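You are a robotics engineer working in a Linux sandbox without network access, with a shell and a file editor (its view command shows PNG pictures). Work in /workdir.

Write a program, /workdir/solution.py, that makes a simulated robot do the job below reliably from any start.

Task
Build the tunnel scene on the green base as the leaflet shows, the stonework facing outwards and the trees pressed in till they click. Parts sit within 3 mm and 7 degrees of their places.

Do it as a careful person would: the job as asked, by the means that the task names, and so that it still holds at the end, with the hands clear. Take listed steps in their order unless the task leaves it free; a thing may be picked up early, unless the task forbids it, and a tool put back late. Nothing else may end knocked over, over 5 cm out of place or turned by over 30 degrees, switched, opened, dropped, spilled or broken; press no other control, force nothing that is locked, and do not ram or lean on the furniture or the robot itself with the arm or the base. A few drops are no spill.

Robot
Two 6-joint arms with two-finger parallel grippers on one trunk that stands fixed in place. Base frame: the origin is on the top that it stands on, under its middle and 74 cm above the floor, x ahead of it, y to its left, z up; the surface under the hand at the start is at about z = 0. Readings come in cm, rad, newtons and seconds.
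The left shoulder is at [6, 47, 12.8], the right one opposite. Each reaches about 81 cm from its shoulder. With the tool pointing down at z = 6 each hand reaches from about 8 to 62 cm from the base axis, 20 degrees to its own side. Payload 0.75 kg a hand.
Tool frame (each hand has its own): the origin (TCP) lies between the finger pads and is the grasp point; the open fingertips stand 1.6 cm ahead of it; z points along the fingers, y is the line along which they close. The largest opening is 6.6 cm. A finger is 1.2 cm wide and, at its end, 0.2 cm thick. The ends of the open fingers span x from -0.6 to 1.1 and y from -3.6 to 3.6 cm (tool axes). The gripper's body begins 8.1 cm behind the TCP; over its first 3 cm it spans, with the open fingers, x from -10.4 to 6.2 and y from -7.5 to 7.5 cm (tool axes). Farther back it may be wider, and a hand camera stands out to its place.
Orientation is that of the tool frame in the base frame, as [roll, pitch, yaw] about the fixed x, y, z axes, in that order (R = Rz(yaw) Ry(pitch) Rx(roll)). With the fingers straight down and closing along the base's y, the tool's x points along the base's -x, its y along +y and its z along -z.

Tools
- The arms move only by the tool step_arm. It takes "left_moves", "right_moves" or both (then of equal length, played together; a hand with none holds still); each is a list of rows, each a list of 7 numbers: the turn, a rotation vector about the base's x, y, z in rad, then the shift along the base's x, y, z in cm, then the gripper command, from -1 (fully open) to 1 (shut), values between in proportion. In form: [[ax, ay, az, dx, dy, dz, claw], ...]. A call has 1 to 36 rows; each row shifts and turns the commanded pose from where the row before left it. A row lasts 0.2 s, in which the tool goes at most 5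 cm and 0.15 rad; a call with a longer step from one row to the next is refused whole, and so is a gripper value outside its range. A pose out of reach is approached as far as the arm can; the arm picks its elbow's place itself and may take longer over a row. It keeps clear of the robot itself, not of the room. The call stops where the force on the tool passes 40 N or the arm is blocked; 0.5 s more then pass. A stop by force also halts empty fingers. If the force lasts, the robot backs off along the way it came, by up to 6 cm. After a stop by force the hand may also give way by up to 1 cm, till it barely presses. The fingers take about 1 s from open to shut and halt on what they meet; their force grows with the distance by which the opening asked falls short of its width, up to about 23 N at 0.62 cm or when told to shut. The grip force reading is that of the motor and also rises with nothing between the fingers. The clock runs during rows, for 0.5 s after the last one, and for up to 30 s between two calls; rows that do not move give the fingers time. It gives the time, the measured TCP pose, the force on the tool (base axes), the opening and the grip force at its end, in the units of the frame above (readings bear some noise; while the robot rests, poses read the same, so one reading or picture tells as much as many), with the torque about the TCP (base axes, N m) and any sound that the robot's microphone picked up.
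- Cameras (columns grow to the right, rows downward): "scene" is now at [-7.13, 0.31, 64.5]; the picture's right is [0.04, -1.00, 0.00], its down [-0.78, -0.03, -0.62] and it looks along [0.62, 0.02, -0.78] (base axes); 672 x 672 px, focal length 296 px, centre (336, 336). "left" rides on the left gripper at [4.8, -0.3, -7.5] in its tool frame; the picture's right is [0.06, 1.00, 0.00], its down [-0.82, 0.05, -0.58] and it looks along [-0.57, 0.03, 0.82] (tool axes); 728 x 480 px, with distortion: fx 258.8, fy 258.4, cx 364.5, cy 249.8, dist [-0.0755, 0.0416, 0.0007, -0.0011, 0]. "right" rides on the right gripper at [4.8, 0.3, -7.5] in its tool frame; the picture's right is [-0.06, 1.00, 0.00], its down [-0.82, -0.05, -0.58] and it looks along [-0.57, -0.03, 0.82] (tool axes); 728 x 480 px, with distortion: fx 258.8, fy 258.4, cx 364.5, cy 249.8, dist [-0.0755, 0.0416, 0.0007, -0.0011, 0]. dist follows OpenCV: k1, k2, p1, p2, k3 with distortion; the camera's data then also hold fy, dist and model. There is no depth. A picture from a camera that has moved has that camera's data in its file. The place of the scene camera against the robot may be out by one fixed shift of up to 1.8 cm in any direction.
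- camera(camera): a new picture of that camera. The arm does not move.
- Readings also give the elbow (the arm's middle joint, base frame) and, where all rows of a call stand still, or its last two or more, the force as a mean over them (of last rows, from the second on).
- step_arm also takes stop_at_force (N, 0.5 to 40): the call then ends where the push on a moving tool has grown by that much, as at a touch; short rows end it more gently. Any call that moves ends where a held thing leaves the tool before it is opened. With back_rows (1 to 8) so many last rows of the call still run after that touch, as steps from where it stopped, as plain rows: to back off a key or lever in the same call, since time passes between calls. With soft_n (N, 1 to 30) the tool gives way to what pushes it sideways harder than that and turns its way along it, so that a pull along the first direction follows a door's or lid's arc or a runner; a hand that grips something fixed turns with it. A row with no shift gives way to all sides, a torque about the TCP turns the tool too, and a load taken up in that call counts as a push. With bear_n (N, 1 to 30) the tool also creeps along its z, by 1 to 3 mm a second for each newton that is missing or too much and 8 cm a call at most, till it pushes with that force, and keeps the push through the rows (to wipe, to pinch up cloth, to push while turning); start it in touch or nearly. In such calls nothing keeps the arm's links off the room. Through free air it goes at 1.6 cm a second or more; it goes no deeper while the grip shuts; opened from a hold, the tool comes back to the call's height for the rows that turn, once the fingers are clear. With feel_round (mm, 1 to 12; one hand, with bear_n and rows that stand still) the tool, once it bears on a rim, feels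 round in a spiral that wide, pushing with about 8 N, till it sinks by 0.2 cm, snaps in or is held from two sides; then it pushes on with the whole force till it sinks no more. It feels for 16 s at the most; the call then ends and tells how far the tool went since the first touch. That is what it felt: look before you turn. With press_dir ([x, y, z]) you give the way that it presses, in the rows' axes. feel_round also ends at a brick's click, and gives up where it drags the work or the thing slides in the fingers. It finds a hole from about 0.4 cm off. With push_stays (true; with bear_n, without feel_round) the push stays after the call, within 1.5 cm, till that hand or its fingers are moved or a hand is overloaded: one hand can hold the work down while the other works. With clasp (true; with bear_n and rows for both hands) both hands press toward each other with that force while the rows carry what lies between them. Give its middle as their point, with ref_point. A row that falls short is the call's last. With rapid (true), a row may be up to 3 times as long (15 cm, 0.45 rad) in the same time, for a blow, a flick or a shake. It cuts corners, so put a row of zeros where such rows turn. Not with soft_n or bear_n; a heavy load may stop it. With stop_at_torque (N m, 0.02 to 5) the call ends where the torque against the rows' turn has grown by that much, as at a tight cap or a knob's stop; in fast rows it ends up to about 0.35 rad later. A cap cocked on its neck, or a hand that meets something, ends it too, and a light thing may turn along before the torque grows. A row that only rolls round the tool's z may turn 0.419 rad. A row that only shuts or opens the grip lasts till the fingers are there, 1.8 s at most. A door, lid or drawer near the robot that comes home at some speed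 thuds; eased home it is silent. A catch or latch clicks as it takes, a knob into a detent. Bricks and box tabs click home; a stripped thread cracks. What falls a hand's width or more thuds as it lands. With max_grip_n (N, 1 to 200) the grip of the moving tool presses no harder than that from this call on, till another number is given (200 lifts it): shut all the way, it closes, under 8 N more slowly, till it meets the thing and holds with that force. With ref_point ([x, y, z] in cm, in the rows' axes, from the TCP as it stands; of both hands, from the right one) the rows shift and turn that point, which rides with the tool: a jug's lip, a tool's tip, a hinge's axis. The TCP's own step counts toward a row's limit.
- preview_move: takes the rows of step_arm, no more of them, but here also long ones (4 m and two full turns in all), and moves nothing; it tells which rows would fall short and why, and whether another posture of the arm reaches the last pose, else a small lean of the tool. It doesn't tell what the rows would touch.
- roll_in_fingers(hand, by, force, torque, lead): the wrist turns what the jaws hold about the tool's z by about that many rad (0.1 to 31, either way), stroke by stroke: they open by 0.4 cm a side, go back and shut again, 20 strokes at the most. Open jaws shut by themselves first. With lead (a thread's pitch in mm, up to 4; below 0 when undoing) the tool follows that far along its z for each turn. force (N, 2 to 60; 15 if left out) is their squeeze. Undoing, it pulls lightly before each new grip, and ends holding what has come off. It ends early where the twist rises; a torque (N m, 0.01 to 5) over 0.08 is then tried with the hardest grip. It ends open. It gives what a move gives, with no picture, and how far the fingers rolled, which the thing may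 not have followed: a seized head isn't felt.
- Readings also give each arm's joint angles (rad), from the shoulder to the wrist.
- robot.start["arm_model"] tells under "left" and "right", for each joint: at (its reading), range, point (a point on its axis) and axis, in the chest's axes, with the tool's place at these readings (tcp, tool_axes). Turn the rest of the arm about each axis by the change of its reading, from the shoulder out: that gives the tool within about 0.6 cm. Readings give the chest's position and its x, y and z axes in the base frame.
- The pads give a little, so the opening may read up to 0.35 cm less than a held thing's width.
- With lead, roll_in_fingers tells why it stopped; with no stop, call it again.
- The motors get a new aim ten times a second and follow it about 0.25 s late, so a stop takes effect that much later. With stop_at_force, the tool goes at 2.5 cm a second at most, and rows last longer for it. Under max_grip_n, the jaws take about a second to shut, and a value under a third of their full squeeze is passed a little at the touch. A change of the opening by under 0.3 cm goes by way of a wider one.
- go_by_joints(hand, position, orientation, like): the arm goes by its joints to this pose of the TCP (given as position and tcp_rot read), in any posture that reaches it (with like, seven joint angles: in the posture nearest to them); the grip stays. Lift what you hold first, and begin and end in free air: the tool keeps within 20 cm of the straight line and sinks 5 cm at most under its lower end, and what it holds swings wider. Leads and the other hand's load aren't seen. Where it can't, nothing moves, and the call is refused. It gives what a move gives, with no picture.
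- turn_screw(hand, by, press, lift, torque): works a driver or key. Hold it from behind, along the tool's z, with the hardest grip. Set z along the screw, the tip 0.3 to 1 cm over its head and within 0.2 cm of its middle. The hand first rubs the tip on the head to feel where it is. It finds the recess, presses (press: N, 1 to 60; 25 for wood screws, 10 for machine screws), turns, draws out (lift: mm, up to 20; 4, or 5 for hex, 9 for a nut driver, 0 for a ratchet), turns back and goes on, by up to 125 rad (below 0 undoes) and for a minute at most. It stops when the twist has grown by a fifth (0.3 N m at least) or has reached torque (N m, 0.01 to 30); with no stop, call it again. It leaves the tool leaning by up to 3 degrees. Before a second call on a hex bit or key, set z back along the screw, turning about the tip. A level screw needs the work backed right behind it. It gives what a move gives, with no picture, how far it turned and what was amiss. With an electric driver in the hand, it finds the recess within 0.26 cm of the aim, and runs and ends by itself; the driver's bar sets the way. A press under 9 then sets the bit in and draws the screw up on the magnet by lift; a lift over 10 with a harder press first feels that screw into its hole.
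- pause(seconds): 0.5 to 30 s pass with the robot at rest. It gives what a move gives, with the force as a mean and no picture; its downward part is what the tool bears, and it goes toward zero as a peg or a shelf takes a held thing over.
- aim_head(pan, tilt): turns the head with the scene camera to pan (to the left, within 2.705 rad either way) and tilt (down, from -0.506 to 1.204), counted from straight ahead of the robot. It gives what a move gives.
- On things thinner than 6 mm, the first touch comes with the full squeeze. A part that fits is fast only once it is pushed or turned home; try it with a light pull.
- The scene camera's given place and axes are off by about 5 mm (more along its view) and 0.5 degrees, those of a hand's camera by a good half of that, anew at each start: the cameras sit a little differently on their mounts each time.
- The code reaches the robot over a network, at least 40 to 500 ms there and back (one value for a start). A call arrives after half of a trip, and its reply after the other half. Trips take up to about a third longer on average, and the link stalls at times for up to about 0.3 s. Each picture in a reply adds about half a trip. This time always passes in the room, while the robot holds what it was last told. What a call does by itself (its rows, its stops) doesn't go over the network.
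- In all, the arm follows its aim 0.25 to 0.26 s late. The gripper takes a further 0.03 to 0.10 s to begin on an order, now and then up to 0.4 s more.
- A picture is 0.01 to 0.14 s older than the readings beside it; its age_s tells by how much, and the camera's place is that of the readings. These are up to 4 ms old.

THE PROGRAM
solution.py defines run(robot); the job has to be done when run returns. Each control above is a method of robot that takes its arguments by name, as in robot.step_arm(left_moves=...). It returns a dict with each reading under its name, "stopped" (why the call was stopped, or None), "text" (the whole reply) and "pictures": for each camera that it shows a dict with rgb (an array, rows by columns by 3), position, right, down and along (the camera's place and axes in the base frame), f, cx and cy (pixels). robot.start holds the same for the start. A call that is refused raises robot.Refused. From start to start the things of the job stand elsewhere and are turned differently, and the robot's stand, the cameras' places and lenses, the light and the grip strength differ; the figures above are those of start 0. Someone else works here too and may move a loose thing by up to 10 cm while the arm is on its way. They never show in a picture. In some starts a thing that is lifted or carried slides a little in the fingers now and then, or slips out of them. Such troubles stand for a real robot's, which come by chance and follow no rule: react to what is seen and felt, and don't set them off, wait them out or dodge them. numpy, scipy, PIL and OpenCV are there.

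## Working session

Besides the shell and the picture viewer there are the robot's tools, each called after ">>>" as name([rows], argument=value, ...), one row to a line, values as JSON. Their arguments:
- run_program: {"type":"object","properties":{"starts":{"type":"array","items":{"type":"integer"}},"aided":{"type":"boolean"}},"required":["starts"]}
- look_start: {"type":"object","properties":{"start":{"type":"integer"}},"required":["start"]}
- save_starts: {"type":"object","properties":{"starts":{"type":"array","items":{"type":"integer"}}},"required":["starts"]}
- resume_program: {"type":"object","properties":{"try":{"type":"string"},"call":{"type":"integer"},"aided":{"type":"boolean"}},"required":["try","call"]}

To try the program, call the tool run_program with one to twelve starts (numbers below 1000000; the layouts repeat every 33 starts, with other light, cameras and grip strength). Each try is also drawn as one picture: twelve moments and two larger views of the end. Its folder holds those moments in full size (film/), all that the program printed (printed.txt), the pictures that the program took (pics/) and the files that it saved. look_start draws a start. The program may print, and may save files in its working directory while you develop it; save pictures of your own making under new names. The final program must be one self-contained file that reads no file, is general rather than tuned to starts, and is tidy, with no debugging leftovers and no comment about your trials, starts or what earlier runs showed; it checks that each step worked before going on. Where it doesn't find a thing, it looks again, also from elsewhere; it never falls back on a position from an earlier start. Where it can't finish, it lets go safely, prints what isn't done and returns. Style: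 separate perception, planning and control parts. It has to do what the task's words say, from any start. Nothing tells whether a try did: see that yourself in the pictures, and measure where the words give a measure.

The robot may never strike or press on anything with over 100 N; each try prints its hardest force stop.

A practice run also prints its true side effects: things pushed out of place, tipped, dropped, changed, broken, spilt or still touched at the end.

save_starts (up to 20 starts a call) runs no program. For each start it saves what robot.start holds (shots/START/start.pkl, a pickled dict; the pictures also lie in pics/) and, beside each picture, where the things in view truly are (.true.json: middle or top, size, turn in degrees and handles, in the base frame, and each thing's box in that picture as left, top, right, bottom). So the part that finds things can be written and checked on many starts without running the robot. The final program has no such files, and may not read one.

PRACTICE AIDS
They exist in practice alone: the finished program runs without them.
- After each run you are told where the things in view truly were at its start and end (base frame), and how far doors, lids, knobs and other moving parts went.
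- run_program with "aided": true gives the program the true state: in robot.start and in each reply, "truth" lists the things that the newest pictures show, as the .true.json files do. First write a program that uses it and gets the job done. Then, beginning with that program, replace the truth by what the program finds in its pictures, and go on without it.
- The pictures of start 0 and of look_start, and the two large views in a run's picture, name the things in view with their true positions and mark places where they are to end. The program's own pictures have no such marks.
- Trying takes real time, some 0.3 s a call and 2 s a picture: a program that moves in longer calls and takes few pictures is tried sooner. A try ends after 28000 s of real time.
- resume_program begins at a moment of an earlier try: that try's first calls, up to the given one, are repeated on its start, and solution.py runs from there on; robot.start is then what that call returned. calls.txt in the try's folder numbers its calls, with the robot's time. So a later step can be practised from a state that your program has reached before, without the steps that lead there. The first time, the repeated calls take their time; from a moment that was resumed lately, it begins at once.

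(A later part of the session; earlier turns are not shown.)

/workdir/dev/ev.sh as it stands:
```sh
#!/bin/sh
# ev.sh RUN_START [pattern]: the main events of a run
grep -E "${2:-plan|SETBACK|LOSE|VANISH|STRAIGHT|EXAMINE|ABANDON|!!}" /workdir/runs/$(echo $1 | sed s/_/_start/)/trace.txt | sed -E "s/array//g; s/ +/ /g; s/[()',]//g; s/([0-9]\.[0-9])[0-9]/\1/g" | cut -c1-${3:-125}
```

>>> run_program(starts=[165,166,172,175,177,178,180,187,190,191,196,184], aided=true)

```text
start 165: the program ran to its end; ended at 1423 s after 785 calls; force stops 0; side effects: none; picture: runs/020_start165/film.png
truly, at the start (base frame, cm): scenic base middle [39.1, -0.5, 2.2], turned -90.0 degrees; double track middle [23.2, -0.5, 2.3], turned -90.0 degrees; painted portal middle [48.0, 24.0, 5.3], turned -90.0 degrees; painted left-hand wall middle [38.0, 28.0, 3.8], turned -90.0 degrees; painted right-hand wall middle [38.0, 20.0, 3.8], turned -90.0 degrees; grassy slope middle [31.5, -21.0, 4.6], turned -90.0 degrees; double track middle [23.2, -24.5, 2.3], turned -90.0 degrees; painted portal middle [43.0, 24.0, 5.3], turned -90.0 degrees; painted left-hand wall middle [33.0, 28.0, 3.8], turned -90.0 degrees; painted right-hand wall middle [33.0, 20.0, 3.8], turned -90.0 degrees; grassy slope middle [41.3, -39.9, 3.5], turned -8.0 degrees; hollow hill middle [40.8, -20.1, 5.9], turned -90.0 degrees; lineside hut middle [17.5, -19.5, 1.4], turned -29.0 degrees; model tree middle [17.4, 34.6, 3.5], turned -137.0 degrees; model tree middle [16.8, -8.2, 3.5], turned -97.0 degrees; model tree middle [17.6, 17.2, 3.5], turned -16.0 degrees
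truly, at the end (base frame, cm): scenic base middle [39.1, -0.5, 2.2], turned -90.0 degrees; double track middle [39.1, 7.0, 3.5], turned -90.0 degrees; painted portal middle [39.1, 3.0, 6.3], turned -180.0 degrees; painted left-hand wall middle [31.5, -3.9, 4.8], turned 0.0 degrees; painted right-hand wall middle [31.5, 3.0, 4.8], turned -180.0 degrees; grassy slope middle [31.4, -0.5, 6.1], turned -90.0 degrees; double track middle [39.1, -7.9, 3.5], turned -90.0 degrees; painted portal middle [39.1, -3.9, 6.3], turned 0.0 degrees; painted right-hand wall middle [46.7, -3.8, 4.8], turned 0.0 degrees; grassy slope middle [46.8, -0.5, 6.1], turned 90.0 degrees; hollow hill middle [39.1, -0.4, 7.3], turned -90.0 degrees; lineside hut middle [32.9, -11.0, 4.4], turned -90.0 degrees; model tree middle [32.1, 10.0, 6.0], turned -138.0 degrees; model tree middle [46.9, -12.5, 6.0], turned -120.0 degrees; model tree middle [46.6, 11.0, 6.0], turned 33.0 degrees; red lead middle [32.1, 62.4, 0.2]
VERDICT OK 0
3 setbacks t 1423 cpu 137 mem 158 pics 223

start 166: the program ran to its end; ended at 1533 s after 763 calls; force stops 0; side effects: none; picture: runs/020_start166/film.png
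truly, at the start (base frame, cm): scenic base middle [29.1, -0.5, 2.2], turned -90.0 degrees; double track middle [13.2, -0.5, 2.3], turned -90.0 degrees; painted portal middle [38.0, 24.0, 5.3], turned -90.0 degrees; painted left-hand wall middle [28.0, 28.0, 3.8], turned -90.0 degrees; painted right-hand wall middle [28.0, 20.0, 3.8], turned -90.0 degrees; grassy slope middle [16.3, -37.2, 3.5], turned -5.0 degrees; double track middle [13.2, -24.5, 2.3], turned -90.0 degrees; painted portal middle [33.0, 24.0, 5.3], turned -90.0 degrees; painted left-hand wall middle [23.0, 28.0, 3.8], turned -90.0 degrees; painted right-hand wall middle [23.0, 20.0, 3.8], turned -90.0 degrees; grassy slope middle [21.5, -29.5, 4.6], turned -90.0 degrees; hollow hill middle [33.6, -27.1, 5.9], turned -168.0 degrees; lineside hut middle [32.1, -38.3, 1.4], turned -38.0 degrees; model tree middle [44.2, 28.8, 3.5], turned -103.0 degrees; model tree middle [1.3, 32.9, 1.3], turned 150.0 degrees; model tree middle [7.2, 5.6, 3.5], turned -106.0 degrees
truly, at the end (base frame, cm): scenic base middle [29.1, -0.5, 2.2], turned -90.0 degrees; double track middle [29.0, -8.0, 3.5], turned -90.0 degrees; painted portal middle [29.0, 2.9, 6.3], turned 180.0 degrees; painted left-hand wall middle [21.5, -3.9, 4.8], turned 0.0 degrees; painted right-hand wall middle [36.6, -3.9, 4.8], turned 0.0 degrees; grassy slope middle [21.4, -0.5, 6.1], turned -91.0 degrees; double track middle [29.1, 7.0, 3.5], turned 90.0 degrees; painted portal middle [29.1, -3.9, 6.3], turned 0.0 degrees; painted left-hand wall middle [36.7, 2.9, 4.8], turned 180.0 degrees; painted right-hand wall middle [21.5, 3.0, 4.8], turned 180.0 degrees; grassy slope middle [36.7, -0.5, 6.1], turned 90.0 degrees; hollow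 hill middle [29.1, -0.5, 7.3], turned -90.0 degrees; lineside hut middle [22.9, -11.0, 4.4], turned -91.0 degrees; model tree middle [36.6, 11.0, 6.0], turned -159.0 degrees; model tree middle [22.1, 10.0, 6.0], turned -14.0 degrees; model tree middle [36.9, -12.5, 6.0], turned -15.0 degrees
VERDICT OK 0
1 setbacks t 1532 cpu 140 mem 152 pics 223

start 172: the program ran to its end; ended at 1828 s after 896 calls; force stops 0; side effects: none; picture: runs/020_start172/film.png
truly, at the start (base frame, cm): scenic base middle [34.1, 4.5, 2.2], turned -90.0 degrees; double track middle [18.2, 4.5, 2.3], turned -90.0 degrees; painted portal middle [43.0, 29.0, 5.3], turned -90.0 degrees; painted left-hand wall middle [33.0, 33.0, 3.8], turned -90.0 degrees; painted right-hand wall middle [33.0, 25.0, 3.8], turned -90.0 degrees; grassy slope middle [40.2, -22.5, 4.6], turned -128.0 degrees; double track middle [18.2, -19.5, 2.3], turned -90.0 degrees; painted portal middle [38.0, 29.0, 5.3], turned -90.0 degrees; painted left-hand wall middle [28.0, 33.0, 3.8], turned -90.0 degrees; painted right-hand wall middle [28.0, 25.0, 3.8], turned -90.0 degrees; grassy slope middle [29.8, -27.1, 4.6], turned 149.0 degrees; hollow hill middle [9.5, -19.0, 4.8], turned -167.0 degrees; lineside hut middle [17.5, -30.5, 1.4], turned 58.0 degrees; model tree middle [16.9, 38.3, 3.5], turned 37.0 degrees; model tree middle [11.0, 1.0, 3.5], turned -22.0 degrees; model tree middle [9.0, 23.1, 3.5], turned 55.0 degrees
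truly, at the end (base frame, cm): scenic base middle [34.1, 4.5, 2.2], turned -90.0 degrees; double track middle [34.1, 12.0, 3.5], turned -90.0 degrees; painted portal middle [34.1, 7.9, 6.3], turned -180.0 degrees; painted left-hand wall middle [41.7, 8.0, 4.8], turned 180.0 degrees; painted right-hand wall middle [26.5, 7.9, 4.8], turned -180.0 degrees; grassy slope middle [41.8, 4.5, 6.1], turned 90.0 degrees; double track middle [34.1, -3.0, 3.5], turned 90.0 degrees; painted portal middle [34.1, 1.1, 6.3], turned 0.0 degrees; painted left-hand wall middle [26.5, 1.1, 4.8], turned 0.0 degrees; painted right-hand wall middle [41.6, 1.1, 4.8], turned 0.0 degrees; grassy slope middle [26.4, 4.5, 6.1], turned -90.0 degrees; hollow hill middle [34.1, 4.5, 7.3], turned -90.0 degrees; lineside hut middle [27.9, -6.0, 4.4], turned -90.0 degrees; model tree middle [27.1, 15.0, 6.0], turned 17.0 degrees; model tree middle [41.9, -7.5, 6.0], turned -119.0 degrees; model tree middle [41.6, 16.0, 6.0], turned 86.0 degrees
VERDICT OK 0
0 setbacks t 1827 cpu 179 mem 157 pics 270

start 175: the program ran to its end; ended at 2042 s after 912 calls; force stops 1, the hardest at 40 N; side effects: none; picture: runs/020_start175/film.png
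truly, at the start (base frame, cm): scenic base middle [34.1, 4.5, 2.2], turned -90.0 degrees; double track middle [18.2, 4.5, 2.3], turned -90.0 degrees; painted portal middle [43.0, 29.0, 5.3], turned -90.0 degrees; painted left-hand wall middle [33.0, 33.0, 3.8], turned -90.0 degrees; painted right-hand wall middle [33.0, 25.0, 3.8], turned -90.0 degrees; grassy slope middle [9.2, -8.9, 3.5], turned -75.0 degrees; double track middle [18.2, -19.5, 2.3], turned -90.0 degrees; painted portal middle [38.0, 29.0, 5.3], turned -90.0 degrees; painted left-hand wall middle [28.0, 33.0, 3.8], turned -90.0 degrees; painted right-hand wall middle [28.0, 25.0, 3.8], turned -90.0 degrees; grassy slope middle [29.3, -30.6, 4.0], turned 93.0 degrees; hollow hill middle [44.0, -33.9, 5.3], turned -17.0 degrees; lineside hut middle [38.5, -31.0, 1.2], turned 17.0 degrees; model tree middle [17.0, 38.6, 1.8], turned 179.0 degrees; model tree middle [31.2, 40.8, 3.5], turned 34.0 degrees; model tree middle [11.4, 3.5, 3.5], turned -94.0 degrees
truly, at the end (base frame, cm): scenic base middle [34.1, 4.5, 2.2], turned -90.0 degrees; double track middle [34.0, 12.0, 3.5], turned -90.0 degrees; painted portal middle [34.1, 7.9, 6.3], turned -180.0 degrees; painted left-hand wall middle [41.6, 8.0, 4.8], turned 180.0 degrees; painted right-hand wall middle [26.5, 7.9, 4.8], turned -180.0 degrees; grassy slope middle [41.8, 4.5, 6.1], turned 90.0 degrees; double track middle [34.1, -2.9, 3.5], turned -90.0 degrees; painted portal middle [34.1, 1.1, 6.3], turned 0.0 degrees; painted left-hand wall middle [26.5, 1.1, 4.8], turned 0.0 degrees; painted right-hand wall middle [41.7, 1.1, 4.8], turned 0.0 degrees; grassy slope middle [26.4, 4.5, 6.1], turned -90.0 degrees; hollow hill middle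 [34.1, 4.5, 7.3], turned -90.0 degrees; lineside hut middle [27.9, -6.0, 4.4], turned -90.0 degrees; model tree middle [27.1, 15.0, 6.0], turned 120.0 degrees; model tree middle [41.6, 16.0, 6.0], turned 2.0 degrees; model tree middle [41.9, -7.5, 6.0], turned 164.0 degrees
VERDICT OK 0
9 setbacks t 2041 cpu 327 mem 161 pics 273

start 177: the program ran to its end; ended at 1367 s after 749 calls; force stops 0; side effects: none; picture: runs/020_start177/film.png
truly, at the start (base frame, cm): scenic base middle [34.1, 9.5, 2.2], turned -90.0 degrees; double track middle [18.2, 9.5, 2.3], turned -90.0 degrees; painted portal middle [43.0, 34.0, 5.3], turned -90.0 degrees; painted left-hand wall middle [33.0, 38.0, 3.8], turned -90.0 degrees; painted right-hand wall middle [33.0, 30.0, 3.8], turned -90.0 degrees; grassy slope middle [28.8, -13.7, 4.6], turned 162.0 degrees; double track middle [18.2, -14.5, 2.3], turned -90.0 degrees; painted portal middle [38.0, 34.0, 5.3], turned -90.0 degrees; painted left-hand wall middle [28.0, 38.0, 3.8], turned -90.0 degrees; painted right-hand wall middle [28.0, 30.0, 3.8], turned -90.0 degrees; grassy slope middle [27.0, -25.2, 4.2], turned 139.0 degrees; hollow hill middle [39.0, -11.5, 5.9], turned -90.0 degrees; lineside hut middle [41.1, -28.1, 1.4], turned 90.0 degrees; model tree middle [9.7, 16.6, 3.5], turned -42.0 degrees; model tree middle [20.8, 49.3, 3.5], turned 146.0 degrees; model tree middle [17.1, -1.4, 2.4], turned -63.0 degrees
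truly, at the end (base frame, cm): scenic base middle [34.1, 9.5, 2.2], turned -90.0 degrees; double track middle [34.1, 17.0, 3.5], turned -90.0 degrees; painted portal middle [34.1, 12.9, 6.3], turned -180.0 degrees; painted left-hand wall middle [41.7, 12.9, 4.8], turned 180.0 degrees; painted right-hand wall middle [26.5, 12.9, 4.8], turned 180.0 degrees; grassy slope middle [41.8, 9.5, 6.1], turned 90.0 degrees; double track middle [34.1, 2.1, 3.5], turned -90.0 degrees; painted portal middle [34.1, 6.1, 6.3], turned 0.0 degrees; painted left-hand wall middle [26.6, 6.1, 4.8], turned 0.0 degrees; painted right-hand wall middle [41.7, 6.1, 4.8], turned 0.0 degrees; grassy slope middle [26.4, 9.5, 6.1], turned -90.0 degrees; hollow hill middle [34.1, 9.5, 7.3], turned -90.0 degrees; lineside hut middle [27.9, -1.0, 4.4], turned -90.0 degrees; model tree middle [41.9, -2.5, 6.0], turned 33.0 degrees; model tree middle [41.6, 21.0, 6.0], turned 101.0 degrees; model tree middle [27.1, 20.0, 6.0], turned 68.0 degrees
VERDICT OK 0
0 setbacks t 1367 cpu 132 mem 151 pics 212

start 178: the program ran to its end; ended at 1537 s after 793 calls; force stops 0; side effects: none; picture: runs/020_start178/film.png
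truly, at the start (base frame, cm): scenic base middle [29.1, 4.5, 2.2], turned -90.0 degrees; double track middle [13.2, 4.5, 2.3], turned -90.0 degrees; painted portal middle [38.0, 29.0, 5.3], turned -90.0 degrees; painted left-hand wall middle [28.0, 33.0, 3.8], turned -90.0 degrees; painted right-hand wall middle [28.0, 25.0, 3.8], turned -90.0 degrees; grassy slope middle [24.3, -32.9, 3.5], turned 6.0 degrees; double track middle [13.2, -19.5, 2.3], turned -90.0 degrees; painted portal middle [33.0, 29.0, 5.3], turned -90.0 degrees; painted left-hand wall middle [23.0, 33.0, 3.8], turned -90.0 degrees; painted right-hand wall middle [23.0, 25.0, 3.8], turned -90.0 degrees; grassy slope middle [43.6, -25.9, 3.7], turned -169.0 degrees; hollow hill middle [22.0, -19.5, 5.9], turned -149.0 degrees; lineside hut middle [37.2, -33.8, 1.4], turned -151.0 degrees; model tree middle [23.3, 39.4, 3.5], turned 100.0 degrees; model tree middle [2.4, 30.8, 1.3], turned -158.0 degrees; model tree middle [18.2, 40.6, 3.5], turned -7.0 degrees
truly, at the end (base frame, cm): scenic base middle [29.1, 4.5, 2.2], turned -90.0 degrees; double track middle [29.1, 12.0, 3.5], turned -90.0 degrees; painted portal middle [29.1, 7.9, 6.3], turned -180.0 degrees; painted left-hand wall middle [36.7, 7.9, 4.8], turned -180.0 degrees; painted right-hand wall middle [21.5, 7.9, 4.8], turned -179.0 degrees; grassy slope middle [36.8, 4.5, 6.1], turned 90.0 degrees; double track middle [29.1, -2.9, 3.5], turned -90.0 degrees; painted portal middle [29.1, 1.1, 6.3], turned 0.0 degrees; painted left-hand wall middle [21.5, 1.1, 4.8], turned 0.0 degrees; painted right-hand wall middle [36.6, 1.1, 4.8], turned 0.0 degrees; grassy slope middle [21.4, 4.5, 6.1], turned -89.0 degrees; hollow hill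 middle [29.1, 4.5, 7.3], turned -90.0 degrees; lineside hut middle [22.9, -6.0, 4.4], turned -90.0 degrees; model tree middle [36.9, -7.5, 6.0], turned 104.0 degrees; model tree middle [22.1, 15.0, 6.0], turned -177.0 degrees; model tree middle [36.6, 16.0, 6.0], turned -62.0 degrees
VERDICT OK 0
1 setbacks t 1536 cpu 141 mem 152 pics 227

start 180: the program ran to its end; ended at 1697 s after 847 calls; force stops 0; side effects: none; picture: runs/020_start180/film.png
truly, at the start (base frame, cm): scenic base middle [34.1, -0.5, 2.2], turned -90.0 degrees; double track middle [18.2, -0.5, 2.3], turned -90.0 degrees; painted portal middle [43.0, 24.0, 5.3], turned -90.0 degrees; painted left-hand wall middle [33.0, 28.0, 3.8], turned -90.0 degrees; painted right-hand wall middle [33.0, 20.0, 3.8], turned -90.0 degrees; grassy slope middle [29.2, -21.4, 4.6], turned -90.0 degrees; double track middle [18.2, -24.5, 2.3], turned -90.0 degrees; painted portal middle [38.0, 24.0, 5.3], turned -90.0 degrees; painted left-hand wall middle [28.0, 28.0, 3.8], turned -90.0 degrees; painted right-hand wall middle [28.0, 20.0, 3.8], turned -90.0 degrees; grassy slope middle [8.0, -24.0, 3.5], turned -63.0 degrees; hollow hill middle [54.6, -29.9, 2.9], turned -166.0 degrees; lineside hut middle [35.6, -31.4, 2.5], turned -135.0 degrees; model tree middle [20.0, 11.9, 2.4], turned 131.0 degrees; model tree middle [12.9, 35.2, 3.5], turned 57.0 degrees; model tree middle [12.2, 20.9, 3.5], turned 157.0 degrees
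truly, at the end (base frame, cm): scenic base middle [34.1, -0.5, 2.2], turned -90.0 degrees; double track middle [34.1, 7.0, 3.5], turned -90.0 degrees; painted portal middle [34.1, 2.9, 6.3], turned -180.0 degrees; painted right-hand wall middle [26.5, 3.0, 4.8], turned -180.0 degrees; grassy slope middle [26.4, -0.5, 6.1], turned -90.0 degrees; double track middle [34.1, -7.9, 3.5], turned -90.0 degrees; painted portal middle [34.1, -3.9, 6.3], turned 0.0 degrees; painted left-hand wall middle [26.5, -3.9, 4.8], turned 0.0 degrees; painted right-hand wall middle [41.7, -3.9, 4.8], turned 0.0 degrees; grassy slope middle [41.8, -0.4, 6.1], turned 90.0 degrees; hollow hill middle [34.1, -0.5, 7.3], turned -90.0 degrees; lineside hut middle [27.9, -11.0, 4.4], turned -90.0 degrees; model tree middle [27.1, 10.0, 6.0], turned 124.0 degrees; model tree middle [41.6, 11.0, 6.0], turned -12.0 degrees; model tree middle [41.9, -12.5, 6.0], turned 165.0 degrees; yellow lead middle [31.9, 60.7, 0.2]
VERDICT OK 0
1 setbacks t 1696 cpu 162 mem 154 pics 241

start 187: the program ran to its end; ended at 1930 s after 1027 calls; force stops 0; side effects: none; picture: runs/020_start187/film.png
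truly, at the start (base frame, cm): scenic base middle [29.1, 4.5, 2.2], turned -90.0 degrees; double track middle [13.2, 4.5, 2.3], turned -90.0 degrees; painted portal middle [38.0, 29.0, 5.3], turned -90.0 degrees; painted left-hand wall middle [28.0, 33.0, 3.8], turned -90.0 degrees; painted right-hand wall middle [28.0, 25.0, 3.8], turned -90.0 degrees; grassy slope middle [30.2, -15.2, 4.6], turned 167.0 degrees; double track middle [13.2, -19.5, 2.3], turned -90.0 degrees; painted portal middle [33.0, 29.0, 5.3], turned -90.0 degrees; painted left-hand wall middle [23.0, 33.0, 3.8], turned -90.0 degrees; painted right-hand wall middle [23.0, 25.0, 3.8], turned -90.0 degrees; grassy slope middle [27.8, -26.6, 4.6], turned -8.0 degrees; hollow hill middle [3.8, -17.8, 4.8], turned -123.0 degrees; lineside hut middle [21.0, -22.5, 2.5], turned -21.0 degrees; model tree middle [6.6, 28.0, 3.5], turned -10.0 degrees; model tree middle [17.9, 38.8, 3.5], turned -165.0 degrees; model tree middle [18.4, 44.2, 3.5], turned 91.0 degrees
truly, at the end (base frame, cm): scenic base middle [29.1, 4.5, 2.2], turned -90.0 degrees; double track middle [29.1, 11.9, 3.5], turned -90.0 degrees; painted portal middle [29.1, 7.9, 6.3], turned -180.0 degrees; painted left-hand wall middle [36.7, 7.9, 4.8], turned -180.0 degrees; painted right-hand wall middle [21.5, 7.9, 4.8], turned 180.0 degrees; grassy slope middle [30.2, -15.2, 4.6], turned 167.0 degrees; double track middle [29.1, -3.0, 3.5], turned -90.0 degrees; painted portal middle [29.1, 1.6, 6.3], turned 0.0 degrees; painted left-hand wall middle [21.5, 1.1, 4.8], turned 0.0 degrees; painted right-hand wall middle [36.6, 1.1, 4.8], turned 0.0 degrees; grassy slope middle [27.8, -26.6, 4.6], turned -8.0 degrees; hollow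 hill middle [3.7, 12.2, 4.8], turned -61.0 degrees; lineside hut middle [21.0, -22.5, 2.5], turned -21.0 degrees; model tree middle [6.6, 28.0, 3.5], turned -10.0 degrees; model tree middle [17.9, 38.8, 3.5], turned -165.0 degrees; model tree middle [18.4, 44.2, 3.5], turned 91.0 degrees
VERDICT ['portal 0.50 t8 y0', 'hill 26.66 t0 y29', 'slope 20.83 t0 y77'] 7
16 setbacks t 1930 cpu 175 mem 156 pics 283

start 190: the program ran to its end; ended at 1532 s after 751 calls; force stops 0; side effects: none; picture: runs/020_start190/film.png
truly, at the start (base frame, cm): scenic base middle [34.1, -0.5, 2.2], turned -90.0 degrees; double track middle [18.2, -0.5, 2.3], turned -90.0 degrees; painted portal middle [43.0, 24.0, 5.3], turned -90.0 degrees; painted left-hand wall middle [33.0, 28.0, 3.8], turned -90.0 degrees; painted right-hand wall middle [33.0, 20.0, 3.8], turned -90.0 degrees; grassy slope middle [38.7, -27.8, 4.6], turned 12.0 degrees; double track middle [18.2, -24.5, 2.3], turned -90.0 degrees; painted portal middle [38.0, 24.0, 5.3], turned -90.0 degrees; painted left-hand wall middle [28.0, 28.0, 3.8], turned -90.0 degrees; painted right-hand wall middle [28.0, 20.0, 3.8], turned -90.0 degrees; grassy slope middle [23.9, -37.6, 3.5], turned -149.0 degrees; hollow hill middle [36.1, -38.9, 4.8], turned 104.0 degrees; lineside hut middle [25.5, -27.2, 2.5], turned 114.0 degrees; model tree middle [13.9, 36.5, 1.3], turned -88.0 degrees; model tree middle [14.4, 17.7, 1.7], turned -137.0 degrees; model tree middle [24.0, 51.8, 1.3], turned 151.0 degrees
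truly, at the end (base frame, cm): scenic base middle [34.1, -0.5, 2.2], turned -90.0 degrees; double track middle [34.1, 6.9, 3.5], turned -90.0 degrees; painted portal middle [34.1, 2.9, 6.3], turned 180.0 degrees; painted left-hand wall middle [26.5, -3.9, 4.8], turned 0.0 degrees; painted right-hand wall middle [26.5, 3.0, 4.8], turned -180.0 degrees; grassy slope middle [41.8, -0.5, 6.1], turned 90.0 degrees; double track middle [34.1, -8.0, 3.5], turned -90.0 degrees; painted portal middle [34.1, -3.9, 6.3], turned 0.0 degrees; painted left-hand wall middle [41.6, 2.9, 4.8], turned 180.0 degrees; painted right-hand wall middle [41.6, -3.9, 4.8], turned 0.0 degrees; grassy slope middle [26.4, -0.5, 6.1], turned -90.0 degrees; hollow hill middle [34.0, -0.5, 7.3], turned -90.0 degrees; lineside hut middle [27.8, -11.0, 4.4], turned -90.0 degrees; model tree middle [41.9, -12.5, 6.0], turned -169.0 degrees; model tree middle [41.6, 11.0, 6.0], turned 62.0 degrees; model tree middle [27.1, 10.0, 6.0], turned -6.0 degrees
VERDICT OK 0
0 setbacks t 1531 cpu 140 mem 154 pics 210

start 191: the program ran to its end; ended at 1637 s after 766 calls; force stops 0; side effects: none; picture: runs/020_start191/film.png
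truly, at the start (base frame, cm): scenic base middle [39.3, 4.5, 2.2], turned -91.0 degrees; double track middle [23.4, 4.7, 2.3], turned -91.0 degrees; painted portal middle [48.5, 28.9, 5.3], turned -91.0 degrees; painted left-hand wall middle [38.5, 33.0, 3.8], turned -91.0 degrees; painted right-hand wall middle [38.4, 25.1, 3.8], turned -91.0 degrees; grassy slope middle [36.7, -20.7, 4.6], turned -114.0 degrees; double track middle [23.1, -19.3, 2.3], turned -91.0 degrees; painted portal middle [43.5, 29.0, 5.3], turned -91.0 degrees; painted left-hand wall middle [33.5, 33.1, 3.8], turned -91.0 degrees; painted right-hand wall middle [33.4, 25.1, 3.8], turned -91.0 degrees; grassy slope middle [36.2, -31.1, 4.0], turned -115.0 degrees; hollow hill middle [48.7, -33.6, 4.8], turned -104.0 degrees; lineside hut middle [46.6, -23.7, 2.5], turned 75.0 degrees; model tree middle [24.0, 15.0, 2.4], turned 108.0 degrees; model tree middle [15.0, 8.1, 3.5], turned -74.0 degrees; model tree middle [30.4, 39.3, 3.5], turned -27.0 degrees
truly, at the end (base frame, cm): scenic base middle [39.2, 4.5, 2.2], turned -91.0 degrees; double track middle [39.3, 12.0, 3.5], turned -91.0 degrees; painted portal middle [39.3, 7.9, 6.3], turned 179.0 degrees; painted right-hand wall middle [46.8, 1.0, 4.8], turned -1.0 degrees; grassy slope middle [46.9, 4.4, 6.1], turned 89.0 degrees; double track middle [39.2, -2.9, 3.5], turned -91.0 degrees; painted portal middle [39.2, 1.1, 6.3], turned -1.0 degrees; painted left-hand wall middle [31.6, 1.2, 4.8], turned -1.0 degrees; painted right-hand wall middle [31.7, 8.0, 4.8], turned 179.0 degrees; grassy slope middle [31.6, 4.6, 6.1], turned -91.0 degrees; hollow hill middle [39.2, 4.5, 7.3], turned -91.0 degrees; lineside hut middle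 [32.9, -5.9, 4.4], turned -91.0 degrees; model tree middle [32.4, 15.1, 6.0], turned 86.0 degrees; model tree middle [46.9, -7.6, 6.0], turned -113.0 degrees; model tree middle [46.9, 15.9, 6.0], turned -46.0 degrees; yellow lead middle [36.9, 65.7, 0.2]
VERDICT OK 0
0 setbacks t 1635 cpu 130 mem 152 pics 210

start 196: the program ran to its end; ended at 1620 s after 791 calls; force stops 0; side effects: none; picture: runs/020_start196/film.png
truly, at the start (base frame, cm): scenic base middle [39.1, 4.5, 2.2], turned -90.0 degrees; double track middle [23.2, 4.5, 2.3], turned -90.0 degrees; painted portal middle [48.0, 29.0, 5.3], turned -90.0 degrees; painted left-hand wall middle [38.0, 33.0, 3.8], turned -90.0 degrees; painted right-hand wall middle [38.0, 25.0, 3.8], turned -90.0 degrees; grassy slope middle [15.1, -20.9, 3.5], turned -67.0 degrees; double track middle [23.2, -19.5, 2.3], turned -90.0 degrees; painted portal middle [43.0, 29.0, 5.3], turned -90.0 degrees; painted left-hand wall middle [33.0, 33.0, 3.8], turned -90.0 degrees; painted right-hand wall middle [33.0, 25.0, 3.8], turned -90.0 degrees; grassy slope middle [42.1, -33.4, 3.9], turned -176.0 degrees; hollow hill middle [41.9, -20.5, 5.9], turned 176.0 degrees; lineside hut middle [31.1, -32.6, 1.4], turned 20.0 degrees; model tree middle [56.2, 30.9, 3.5], turned 57.0 degrees; model tree middle [20.2, 42.2, 3.5], turned 155.0 degrees; model tree middle [15.0, 9.8, 3.5], turned 80.0 degrees
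truly, at the end (base frame, cm): scenic base middle [39.1, 4.5, 2.2], turned -90.0 degrees; double track middle [39.1, 12.0, 3.5], turned -90.0 degrees; painted portal middle [39.1, 7.9, 6.3], turned 180.0 degrees; painted left-hand wall middle [31.5, 1.1, 4.8], turned 0.0 degrees; painted right-hand wall middle [46.7, 1.1, 4.8], turned 0.0 degrees; grassy slope middle [46.8, 4.5, 6.1], turned 90.0 degrees; double track middle [39.1, -3.0, 3.5], turned -90.0 degrees; painted portal middle [39.1, 1.1, 6.3], turned 0.0 degrees; painted right-hand wall middle [31.5, 7.9, 4.8], turned -180.0 degrees; grassy slope middle [31.4, 4.5, 6.1], turned -90.0 degrees; hollow hill middle [39.0, 4.5, 7.3], turned -90.0 degrees; lineside hut middle [32.9, -5.9, 4.4], turned -90.0 degrees; model tree middle [32.1, 15.0, 6.0], turned 15.0 degrees; model tree middle [46.6, 16.0, 6.0], turned 135.0 degrees; model tree middle [46.8, -7.5, 6.0], turned 38.0 degrees; yellow lead middle [36.9, 65.7, 0.2]
VERDICT OK 0
1 setbacks t 1619 cpu 141 mem 154 pics 226

start 184: the program ran to its end; ended at 1962 s after 867 calls; force stops 0; side effects: none; picture: runs/020_start184/film.png
truly, at the start (base frame, cm): scenic base middle [39.1, -0.5, 2.2], turned -90.0 degrees; double track middle [23.2, -0.5, 2.3], turned -90.0 degrees; painted portal middle [48.0, 24.0, 5.3], turned -90.0 degrees; painted left-hand wall middle [38.0, 28.0, 3.8], turned -90.0 degrees; painted right-hand wall middle [38.0, 20.0, 3.8], turned -90.0 degrees; grassy slope middle [26.4, -38.1, 3.5], turned -99.0 degrees; double track middle [23.2, -24.5, 2.3], turned -90.0 degrees; painted portal middle [43.0, 24.0, 5.3], turned -90.0 degrees; painted left-hand wall middle [33.0, 28.0, 3.8], turned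 -90.0 degrees; painted right-hand wall middle [33.0, 20.0, 3.8], turned -90.0 degrees; grassy slope middle [36.6, -30.6, 4.6], turned 134.0 degrees; hollow hill middle [44.0, -21.5, 5.9], turned -90.0 degrees; lineside hut middle [53.9, -30.5, 1.2], turned -56.0 degrees; model tree middle [33.4, 36.2, 3.5], turned -53.0 degrees; model tree middle [25.0, 29.5, 5.0], turned -140.0 degrees; model tree middle [22.4, 15.3, 2.4], turned -111.0 degrees
truly, at the end (base frame, cm): scenic base middle [39.1, -0.5, 2.2], turned -90.0 degrees; double track middle [39.1, 6.9, 3.5], turned -90.0 degrees; painted portal middle [39.1, 2.9, 6.3], turned -180.0 degrees; painted left-hand wall middle [31.5, -3.9, 4.8], turned 0.0 degrees; painted right-hand wall middle [31.5, 2.9, 4.8], turned -180.0 degrees; grassy slope middle [46.8, -0.5, 6.1], turned 89.0 degrees; double track middle [39.1, -8.0, 3.5], turned -90.0 degrees; painted portal middle [39.1, -3.9, 6.3], turned 0.0 degrees; grassy slope middle [31.4, -0.5, 6.1], turned -90.0 degrees; hollow hill middle [39.1, -0.5, 7.3], turned -90.0 degrees; lineside hut middle [53.9, -30.5, 1.2], turned -56.0 degrees; model tree middle [33.4, 36.2, 3.5], turned -53.0 degrees; model tree middle [25.0, 29.5, 5.0], turned -140.0 degrees; model tree middle [22.4, 15.3, 2.4], turned -111.0 degrees; red lead middle [32.1, 62.4, 0.2]; yellow lead middle [36.9, 60.7, 0.2]
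VERDICT ['hut 28.83 t86 y34', 'tree 37.23 t90 y0', 'tree 24.84 t90 y0'] 4
10 setbacks t 1960 cpu 169 mem 162 pics 266
```

```bash
cd /workdir/dev; cat ../src/*.py > ../snap/v020.py; for s in 165 166 178 180 196; do echo == $s; ./ev.sh 020_$s "SETBACK|LOSE|VANISH|STRAIGHT|EXAMINE|ABANDON|pop|thud" 140; done; for s in 175 187 184; do echo == $s; ./ev.sh 020_$s | grep -v snap; done
```

```text
== 165
 322 EXAMINE portal
 335 STRAIGHTEN portal [3.4 0.0 0.0] [-0.1 0. 0.9] call 175
 364 EXAMINE portal
 371 STRAIGHTEN portal [3.4 0.0 0.0] [-0.1 0. 0.9] call 191
 399 EXAMINE portal
 902 SETBACK the hill has met something on its way in 
 1110 EXAMINE left-hand wall
 1142 LOSE hut
 1142 SETBACK the hut is not where it should be 
 1313 SETBACK the right arm hasnt got to where it was sent t: 1312.6 left_position: [46.5 10.2 10.8] left_tcp_rot: [-3.07 0.14 2.47] left_co
== 166
 963 SETBACK the slope has slipped in the fingers 
 1230 !! pop None
 1236 EXAMINE tree
== 178
 244 SETBACK stopped in row 9 right hand: the held thing left the tool; the commanded pose is now the measured one 
 245 LOSE hill
 508 EXAMINE portal
 522 STRAIGHTEN portal [-3.4 0.0 0.0] [-0.1 -0. 0.9] call 267
 547 EXAMINE portal
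 554 STRAIGHTEN portal [-3.4 0.0 0.0] [-0.1 0. 0.9] call 282
 576 EXAMINE portal
== 180
 981 SETBACK the hill has met something on its way in 
 1132 EXAMINE portal
 1148 STRAIGHTEN portal [-3.4 0. 0.0] [-0.1 0. 0.9] call 568
 1171 EXAMINE portal
 1179 STRAIGHTEN portal [-3.4 -0. 0.0] [-0.1 0. 0.9] call 581
 1202 EXAMINE portal
== 196
 783 EXAMINE portal
 814 SETBACK the portal has shifted 
 814 STRAIGHTEN portal [ 3.4 -0. 0.0] [-0.1 -0. 0.9] call 391
 838 EXAMINE portal
 1271 EXAMINE left-hand wall
 1290 EXAMINE left-hand wall
== 175
 264 plan track [-7.4 0. ] left 0 from [ 0.0 -15.8 -1.6] to [-7.4 0.0 -0.2] tilt 0 call 102
 325 plan track [7.4 0. ] right 0 from [ 24.0 -15.8 -1.5] to [ 7.4 0.0 -0.2] tilt 0 call 133
 407 plan portal [3.4 0. ] left 0 from [-24.5 3.9 -1.0] to [3.4  0.0 0.0] tilt 7 call 180
 464 plan portal [-3.4 0. ] left 0 from [-24.5 8.8 -1.0] to [-3.3 0.0 0.0] tilt 0 call 210
 544 plan right-hand wall [3.4 7.5] left 0 from [-20.4 -6.0 -1.0] to [3.4  7.5 0.0] tilt 7 call 253
 633 plan left-hand wall [-3.4 7.5] left 1 from [-28.5 -1.0 -1.0] to [-3.4  7.5 0.0] tilt 0 call 297
 698 plan right-hand wall [-3.4 -7.5] left 0 from [-20.5  -1.0 -1.0] to [-3.4  -7.5 0.0] tilt 7 call 329
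 774 plan left-hand wall [ 3.4 -7.5] left 1 from [-28.5 -6.0 -1.0] to [ 3.4 -7.5 0.0] tilt 0 call 368
 853 plan hill [0. 0.] right 0 from [37.9 10.0 -1.9] to [-0.0 -0.  0.0] tilt 37 call 407
 972 plan slope [0. 7.7] left 0 from [ 13.4 -24.9 -2.4] to [-0.0 7.7  0.0] tilt 7 call 461
 1067 plan slope [ 0. -7.7] right 1 from [33.8 -4.8 -1.6] to [ 0.  -7.6 0.0] tilt 15 call 510
 1153 EXAMINE portal
 1176 plan hut [10.5 -6.2] right 0 from [34.2 4.0 -2.2 ] to [ 7.  -16.5 -2.2] tilt 53 call 563
 1244 plan hut [10.5 -6.2] right 1 from [ 6.9 -16.3 -2.1] to [10.5  -6.2 -0.2] tilt 7 call 596
 1251 LOSE hut
 1251 SETBACK the hut is not where it should be 
 1266 plan hut [10.5 -6.2] right 1 from [ 10.1 -14.1 -2.1] to [10.5 -6.2  -0.2] tilt 7 call 606
 1340 EXAMINE portal
 1358 STRAIGHTEN portal [-3.4 -0. 0.0] [-0.1 0. 0.9] call 651
 1382 EXAMINE portal
 1411 plan tree [12. 7.8] right 0 from [ 1.0 -22.6 -2.4] to [11.9 7.8 0.0] tilt 7 call 671
 1499 plan tree [-11.5 7.5] left 0 from [-36.3 -2.9  -2.4] to [-11.5 7.5  0.0] tilt 0 call 718
 1560 plan tree [-10.5 -7. ] left 1 from [-31.5 -16.8 -0.6] to [ -7.7  -26.  -1.9] tilt 54 call 751
 1589 SETBACK the left arm hasnt got to where it was sent t: 1589.2 left_position: [17.5 38.1 2.7] left_tcp_rot: [3.04 0.57 -
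 1589 !! None stopped in row 3 left hand: the force on the tool passed its limit at 40 N the readings are from after the stop
 1590 SETBACK stopped in row 3 left hand: the force on the tool passed its limit at 40 N the readings are from after the stop
 1596 plan tree [-10.5 -7. ] None
 1596 LOSE tree
 1596 SETBACK no way is found to bring a tree to its seat 
 1623 plan tree [-10.5 -7. ] None
 1623 LOSE tree
 1623 SETBACK no way is found to bring a tree to its seat 
 1654 plan tree [-10.5 -7. ] None
 1654 LOSE tree
 1654 SETBACK no way is found to bring a tree to its seat 
 1688 plan tree [-10.5 -7. ] None
 1688 LOSE tree
 1688 SETBACK no way is found to bring a tree to its seat 
 1721 plan tree [-10.5 -7. ] None
 1721 LOSE tree
 1721 SETBACK no way is found to bring a tree to its seat 
 1754 plan tree [-10.5 -7. ] None
 1754 LOSE tree
 1754 SETBACK no way is found to bring a tree to its seat 
 1785 plan tree [-10.5 -7. ] left 1 from [-31.6  -17.0 -0.6] to [ -7.7  -26.  -1.9] tilt 54 call 795
 1887 plan tree [-10.5 -7. ] left 0 from [ -7.6 -25.9 -1.9] to [ 11.8 -13.1 -0.8] tilt 0 call 836
 1967 plan tree [-10.5 -7. ] left 0 from [ 11.6  -13.0 -0.9] to [-10.5 -7.0 0.0] tilt 60 call 875
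== 187
 336 plan track [-7.4 0. ] left 0 from [ 0.0 -15.8 -1.5] to [-7.4 -0.  -0.2] tilt 8 call 139
 410 plan track [7.4 0. ] right 0 from [ 24.0 -15.8 -1.5] to [ 7.4 0.0 -0.2] tilt 0 call 184
 469 plan portal [3.4 0. ] left 0 from [-24.5  3.9 -1.0] to [ 3.4  -0.  0.0] tilt 0 call 221
 527 plan portal [-3.4 0. ] left 0 from [-24.5 8.9 -1.0] to [-3.3 0.  0.0] tilt 0 call 256
 598 plan right-hand wall [3.4 7.5] left 0 from [-20.5  -6.1  -1.0] to [3.4 7.5 0.0] tilt 0 call 295
 666 plan left-hand wall [-3.4 7.5] left 0 from [-28.4 -1.1 -1.0] to [-3.4  7.5 0.0] tilt 8 call 334
 736 plan right-hand wall [-3.4 -7.5] left 0 from [-20.5  -1.0 -1.0] to [-3.4  -7.5 0.0] tilt 7 call 377
 804 plan left-hand wall [ 3.4 -7.5] left 1 from [-28.5 -6.1 -1.0] to [ 3.4  -7.5 0.0] tilt 0 call 414
 880 plan hill [0. 0.] right 0 from [ 30.0 -27.8 -2.5 ] to [-0.  -0.  0.0] tilt 30 call 457
 939 SETBACK the hill has met something on its way in 
 941 plan hill [0. 0.] right 0 from [ 30.0 -27.8 -2.5] to [-0.0 0.  0.0] tilt 30 call 486
 969 SETBACK the hill has met something on its way in 
 971 plan hill [0. 0.] right 0 from [ 30.0 -27.8 -2.5] to [ -7.5 -25.5 -2.5] tilt 30 call 503
 1033 plan hill [0. 0.] left 0 from [ -7.2 -25.5  -2.4] to [0.0 0.0 0.0] tilt 0 call 536
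 1086 SETBACK the hill has met something on its way in 
 1088 plan hill [0. 0.] left 0 from [ -7.2 -25.4 -2.4] to [0.0 0.0 0.0] tilt 1 call 563
 1123 SETBACK the hill has met something on its way in 
 1125 plan hill [0. 0.] left 0 from [ -7.2 -25.4 -2.4] to [0.0 0.0 0.0] tilt 1 call 586
 1155 SETBACK the hill has met something on its way in 
 1157 plan hill [0. 0.] left 0 from [ -7.2 -25.4 -2.4] to [ -7.5 -25.5 -2.5] tilt 1 call 606
 1219 plan hill [0. 0.] left 0 from [ -7.7 -25.7 -2.4] to [-0.0 -0.  0.0] tilt 0 call 639
 1275 SETBACK the hill has met something on its way in 
 1277 plan hill [0. 0.] left 0 from [ -7.8 -25.8 -2.4] to [ 0.  -0.0 0.0] tilt 2 call 672
 1310 SETBACK the hill has met something on its way in 
 1312 plan hill [0. 0.] left 0 from [ -7.8 -25.8 -2.4] to [ 0.  -0.0 0.0] tilt 2 call 693
 1334 SETBACK the hill has met something on its way in 
 1336 plan hill [0. 0.] left 0 from [ -7.8 -25.8 -2.4] to [ -7.5 -25.5 -2.5] tilt 2 call 707
 1386 plan hill [0. 0.] left 0 from [ -7.4  -25.5 -2.4] to [0.0 0.0 0.0] tilt 30 call 735
 1440 SETBACK the hill has met something on its way in 
 1442 plan hill [0. 0.] left 0 from [ -7.4 -25.5 -2.4] to [0.0 0.  0.0] tilt 30 call 765
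 1473 SETBACK the hill has met something on its way in 
 1475 plan hill [0. 0.] left 0 from [ -7.4 -25.5 -2.4] to [ -7.5 -26.  -2.5] tilt 30 call 784
 1527 plan hill [0. 0.] left 0 from [ -7.6 -26.0 -2.4] to [0.0 0.  0.0] tilt 30 call 810
 1574 SETBACK the hill has met something on its way in 
 1576 plan hill [0. 0.] left 0 from [ -7.6 -26.0 -2.4] to [ 0.0 -0.  0.0] tilt 30 call 835
 1603 SETBACK the hill has met something on its way in 
 1605 plan hill [0. 0.] left 0 from [ -7.6 -26.0 -2.4] to [ -7.5 -25.5 -2.5] tilt 31 call 852
 1667 plan hill [0. 0.] right 0 from [ -7.3 -25.4 -2.4] to [0.  0.0 0.0] tilt 37 call 881
 1723 SETBACK the hill has met something on its way in 
 1725 plan hill [0. 0.] right 0 from [ -7.3 -25.4 -2.4] to [0.  0.0 0.0] tilt 38 call 912
 1747 SETBACK the hill has met something on its way in 
 1749 plan hill [0. 0.] right 0 from [ -7.3 -25.4 -2.4] to [0.0 0.0 0.0] tilt 38 call 926
 1778 SETBACK the hill has met something on its way in 
 1780 plan hill [0. 0.] right 0 from [ -7.3 -25.4 -2.4] to [ -7.5 -25.5 -2.5] tilt 39 call 945
 1836 plan hill [0. 0.] left 0 from [ -7.3 -25.4 -2.4] to [0.0 0.0 0.0] tilt 23 call 974
 1884 SETBACK the hill has met something on its way in 
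 1886 plan hill [0. 0.] left 0 from [ -7.3 -25.4 -2.4] to [ -7.5 -25.5 -2.5] tilt 23 call 1001
== 184
 406 plan track [-7.4 0. ] left 0 from [ 0.0 -15.8 -1.6] to [-7.4 -0.  -0.2] tilt 0 call 149
 485 plan track [7.4 0. ] right 0 from [ 24.0 -15.8 -1.4] to [ 7.4 -0.0 -0.2] tilt 0 call 189
 546 EXAMINE track
 578 plan portal [3.4 0. ] left 0 from [-24.5  3.9 -1.0] to [ 3.4  -0.0 0.0] tilt 30 call 235
 658 plan portal [-3.4 0. ] left 0 from [-24.5 8.9 -1.0] to [-3.3 0.0 0.0] tilt 7 call 270
 747 plan right-hand wall [3.4 7.5] left 0 from [-20.5  -6.1 -1.0] to [-3.4  -7.5 0.0] tilt 0 call 313
 818 plan right-hand wall [3.4 7.5] right 1 from [-3.4 -7.5 0.0] to [3.4 7.5 0.0] tilt 15 call 348
 906 plan left-hand wall [-3.4 7.5] left 0 from [-28.5 -6.0 -1.0] to [-3.3 7.5 0.0] tilt 15 call 392
 984 plan right-hand wall [-3.4 -7.5] left 0 from [-20.5 -1.0 -1.0] to [-3.3 -7.5 0.0] tilt 7 call 428
 1078 plan left-hand wall [ 3.4 -7.5] left 0 from [-28.5 -1.0 -1.0] to [ 3.4  -7.5 0.0] tilt 15 call 472
 1159 EXAMINE left-hand wall
 1186 plan hill [0. 0.] right 0 from [21.0 4.9 -1.4] to [-0.  -0.0 0.0] tilt 22 call 522
 1278 EXAMINE portal
 1294 STRAIGHTEN portal [ 3.3 -0.0 0.0] [0.1 0. 0.9] call 577
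 1322 EXAMINE portal
 1351 plan slope [0. 7.7] right 13 from [30.7 -2.3 -1.4] to [-0.  7.6 0.0] tilt 53 call 598
 1360 SETBACK the slope has shifted 
 1367 plan slope [0. 7.7] right 9 from [30.2 -2.4 -1.3] to [-0.  7.7  0.0] tilt 22 call 604
 1416 SETBACK the slope cant be made out in the hand 
 1420 plan slope [0. 7.7] right 9 from [30.2 -2.5 -1.4] to [-10.5 -27.  -2.5] tilt 23 call 631
 1437 SETBACK the slope cant be made out in the hand 
 1437 plan slope [0. 7.7] right 9 from [30.2 -2.5 -1.4] to [-10.5 -27.  -2.5] tilt 23 call 636
 1454 SETBACK the slope cant be made out in the hand 
 1454 plan slope [0. 7.7] right 9 from [30.2 -2.5 -1.4] to [ 0.  -16.  -1.4] tilt 23 call 641
 1513 plan slope [0. 7.7] right 9 from [ -0.2 -16.  -1.3] to [0.  7.6 0.0] tilt 22 call 667
 1560 SETBACK the slope has met something on its way in 
 1564 plan slope [0. 7.7] right 9 from [ -0.3 -15.9 -1.5] to [-10.5 -27.  -2.5] tilt 25 call 690
 1581 SETBACK the slope cant be made out in the hand 
 1581 plan slope [0. 7.7] right 9 from [ -0.3 -15.9 -1.5] to [ -0.5 -27.  -2.5] tilt 25 call 695
 1598 SETBACK the slope cant be made out in the hand 
 1598 plan slope [0. 7.7] right 9 from [ -0.3 -15.9 -1.5] to [ -0.5 -27.  -2.5] tilt 25 call 700
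 1611 SETBACK the slope cant be made out in the hand 
 1611 plan slope [0. 7.7] right 9 from [ -0.3 -15.9 -1.5] to [ 0.  -16.  -1.4] tilt 25 call 705
 1672 plan slope [0. 7.7] right 13 from [ 44.9 -12.7 -2.4] to [0.0 7.6 0.0] tilt 53 call 731
 1738 SETBACK the right hand is held up 
 1741 plan slope [0. 7.7] right 13 from [ 45.0 -12.6 -2.5] to [0.0 7.7  0.0] tilt 51 call 761
 1814 plan slope [ 0. -7.7] right 0 from [ -0.1 -15.6 -1.2] to [ 0.0 -7.7  0.0] tilt 7 call 799
 1820 LOSE slope
 1820 SETBACK the slope is not where it should be 
 1838 plan slope [ 0. -7.7] right 0 from [ -0.0 -15.7 -1.3] to [ 0.0 -7.7 0.0] tilt 0 call 809
 1935 EXAMINE left-hand wall
```

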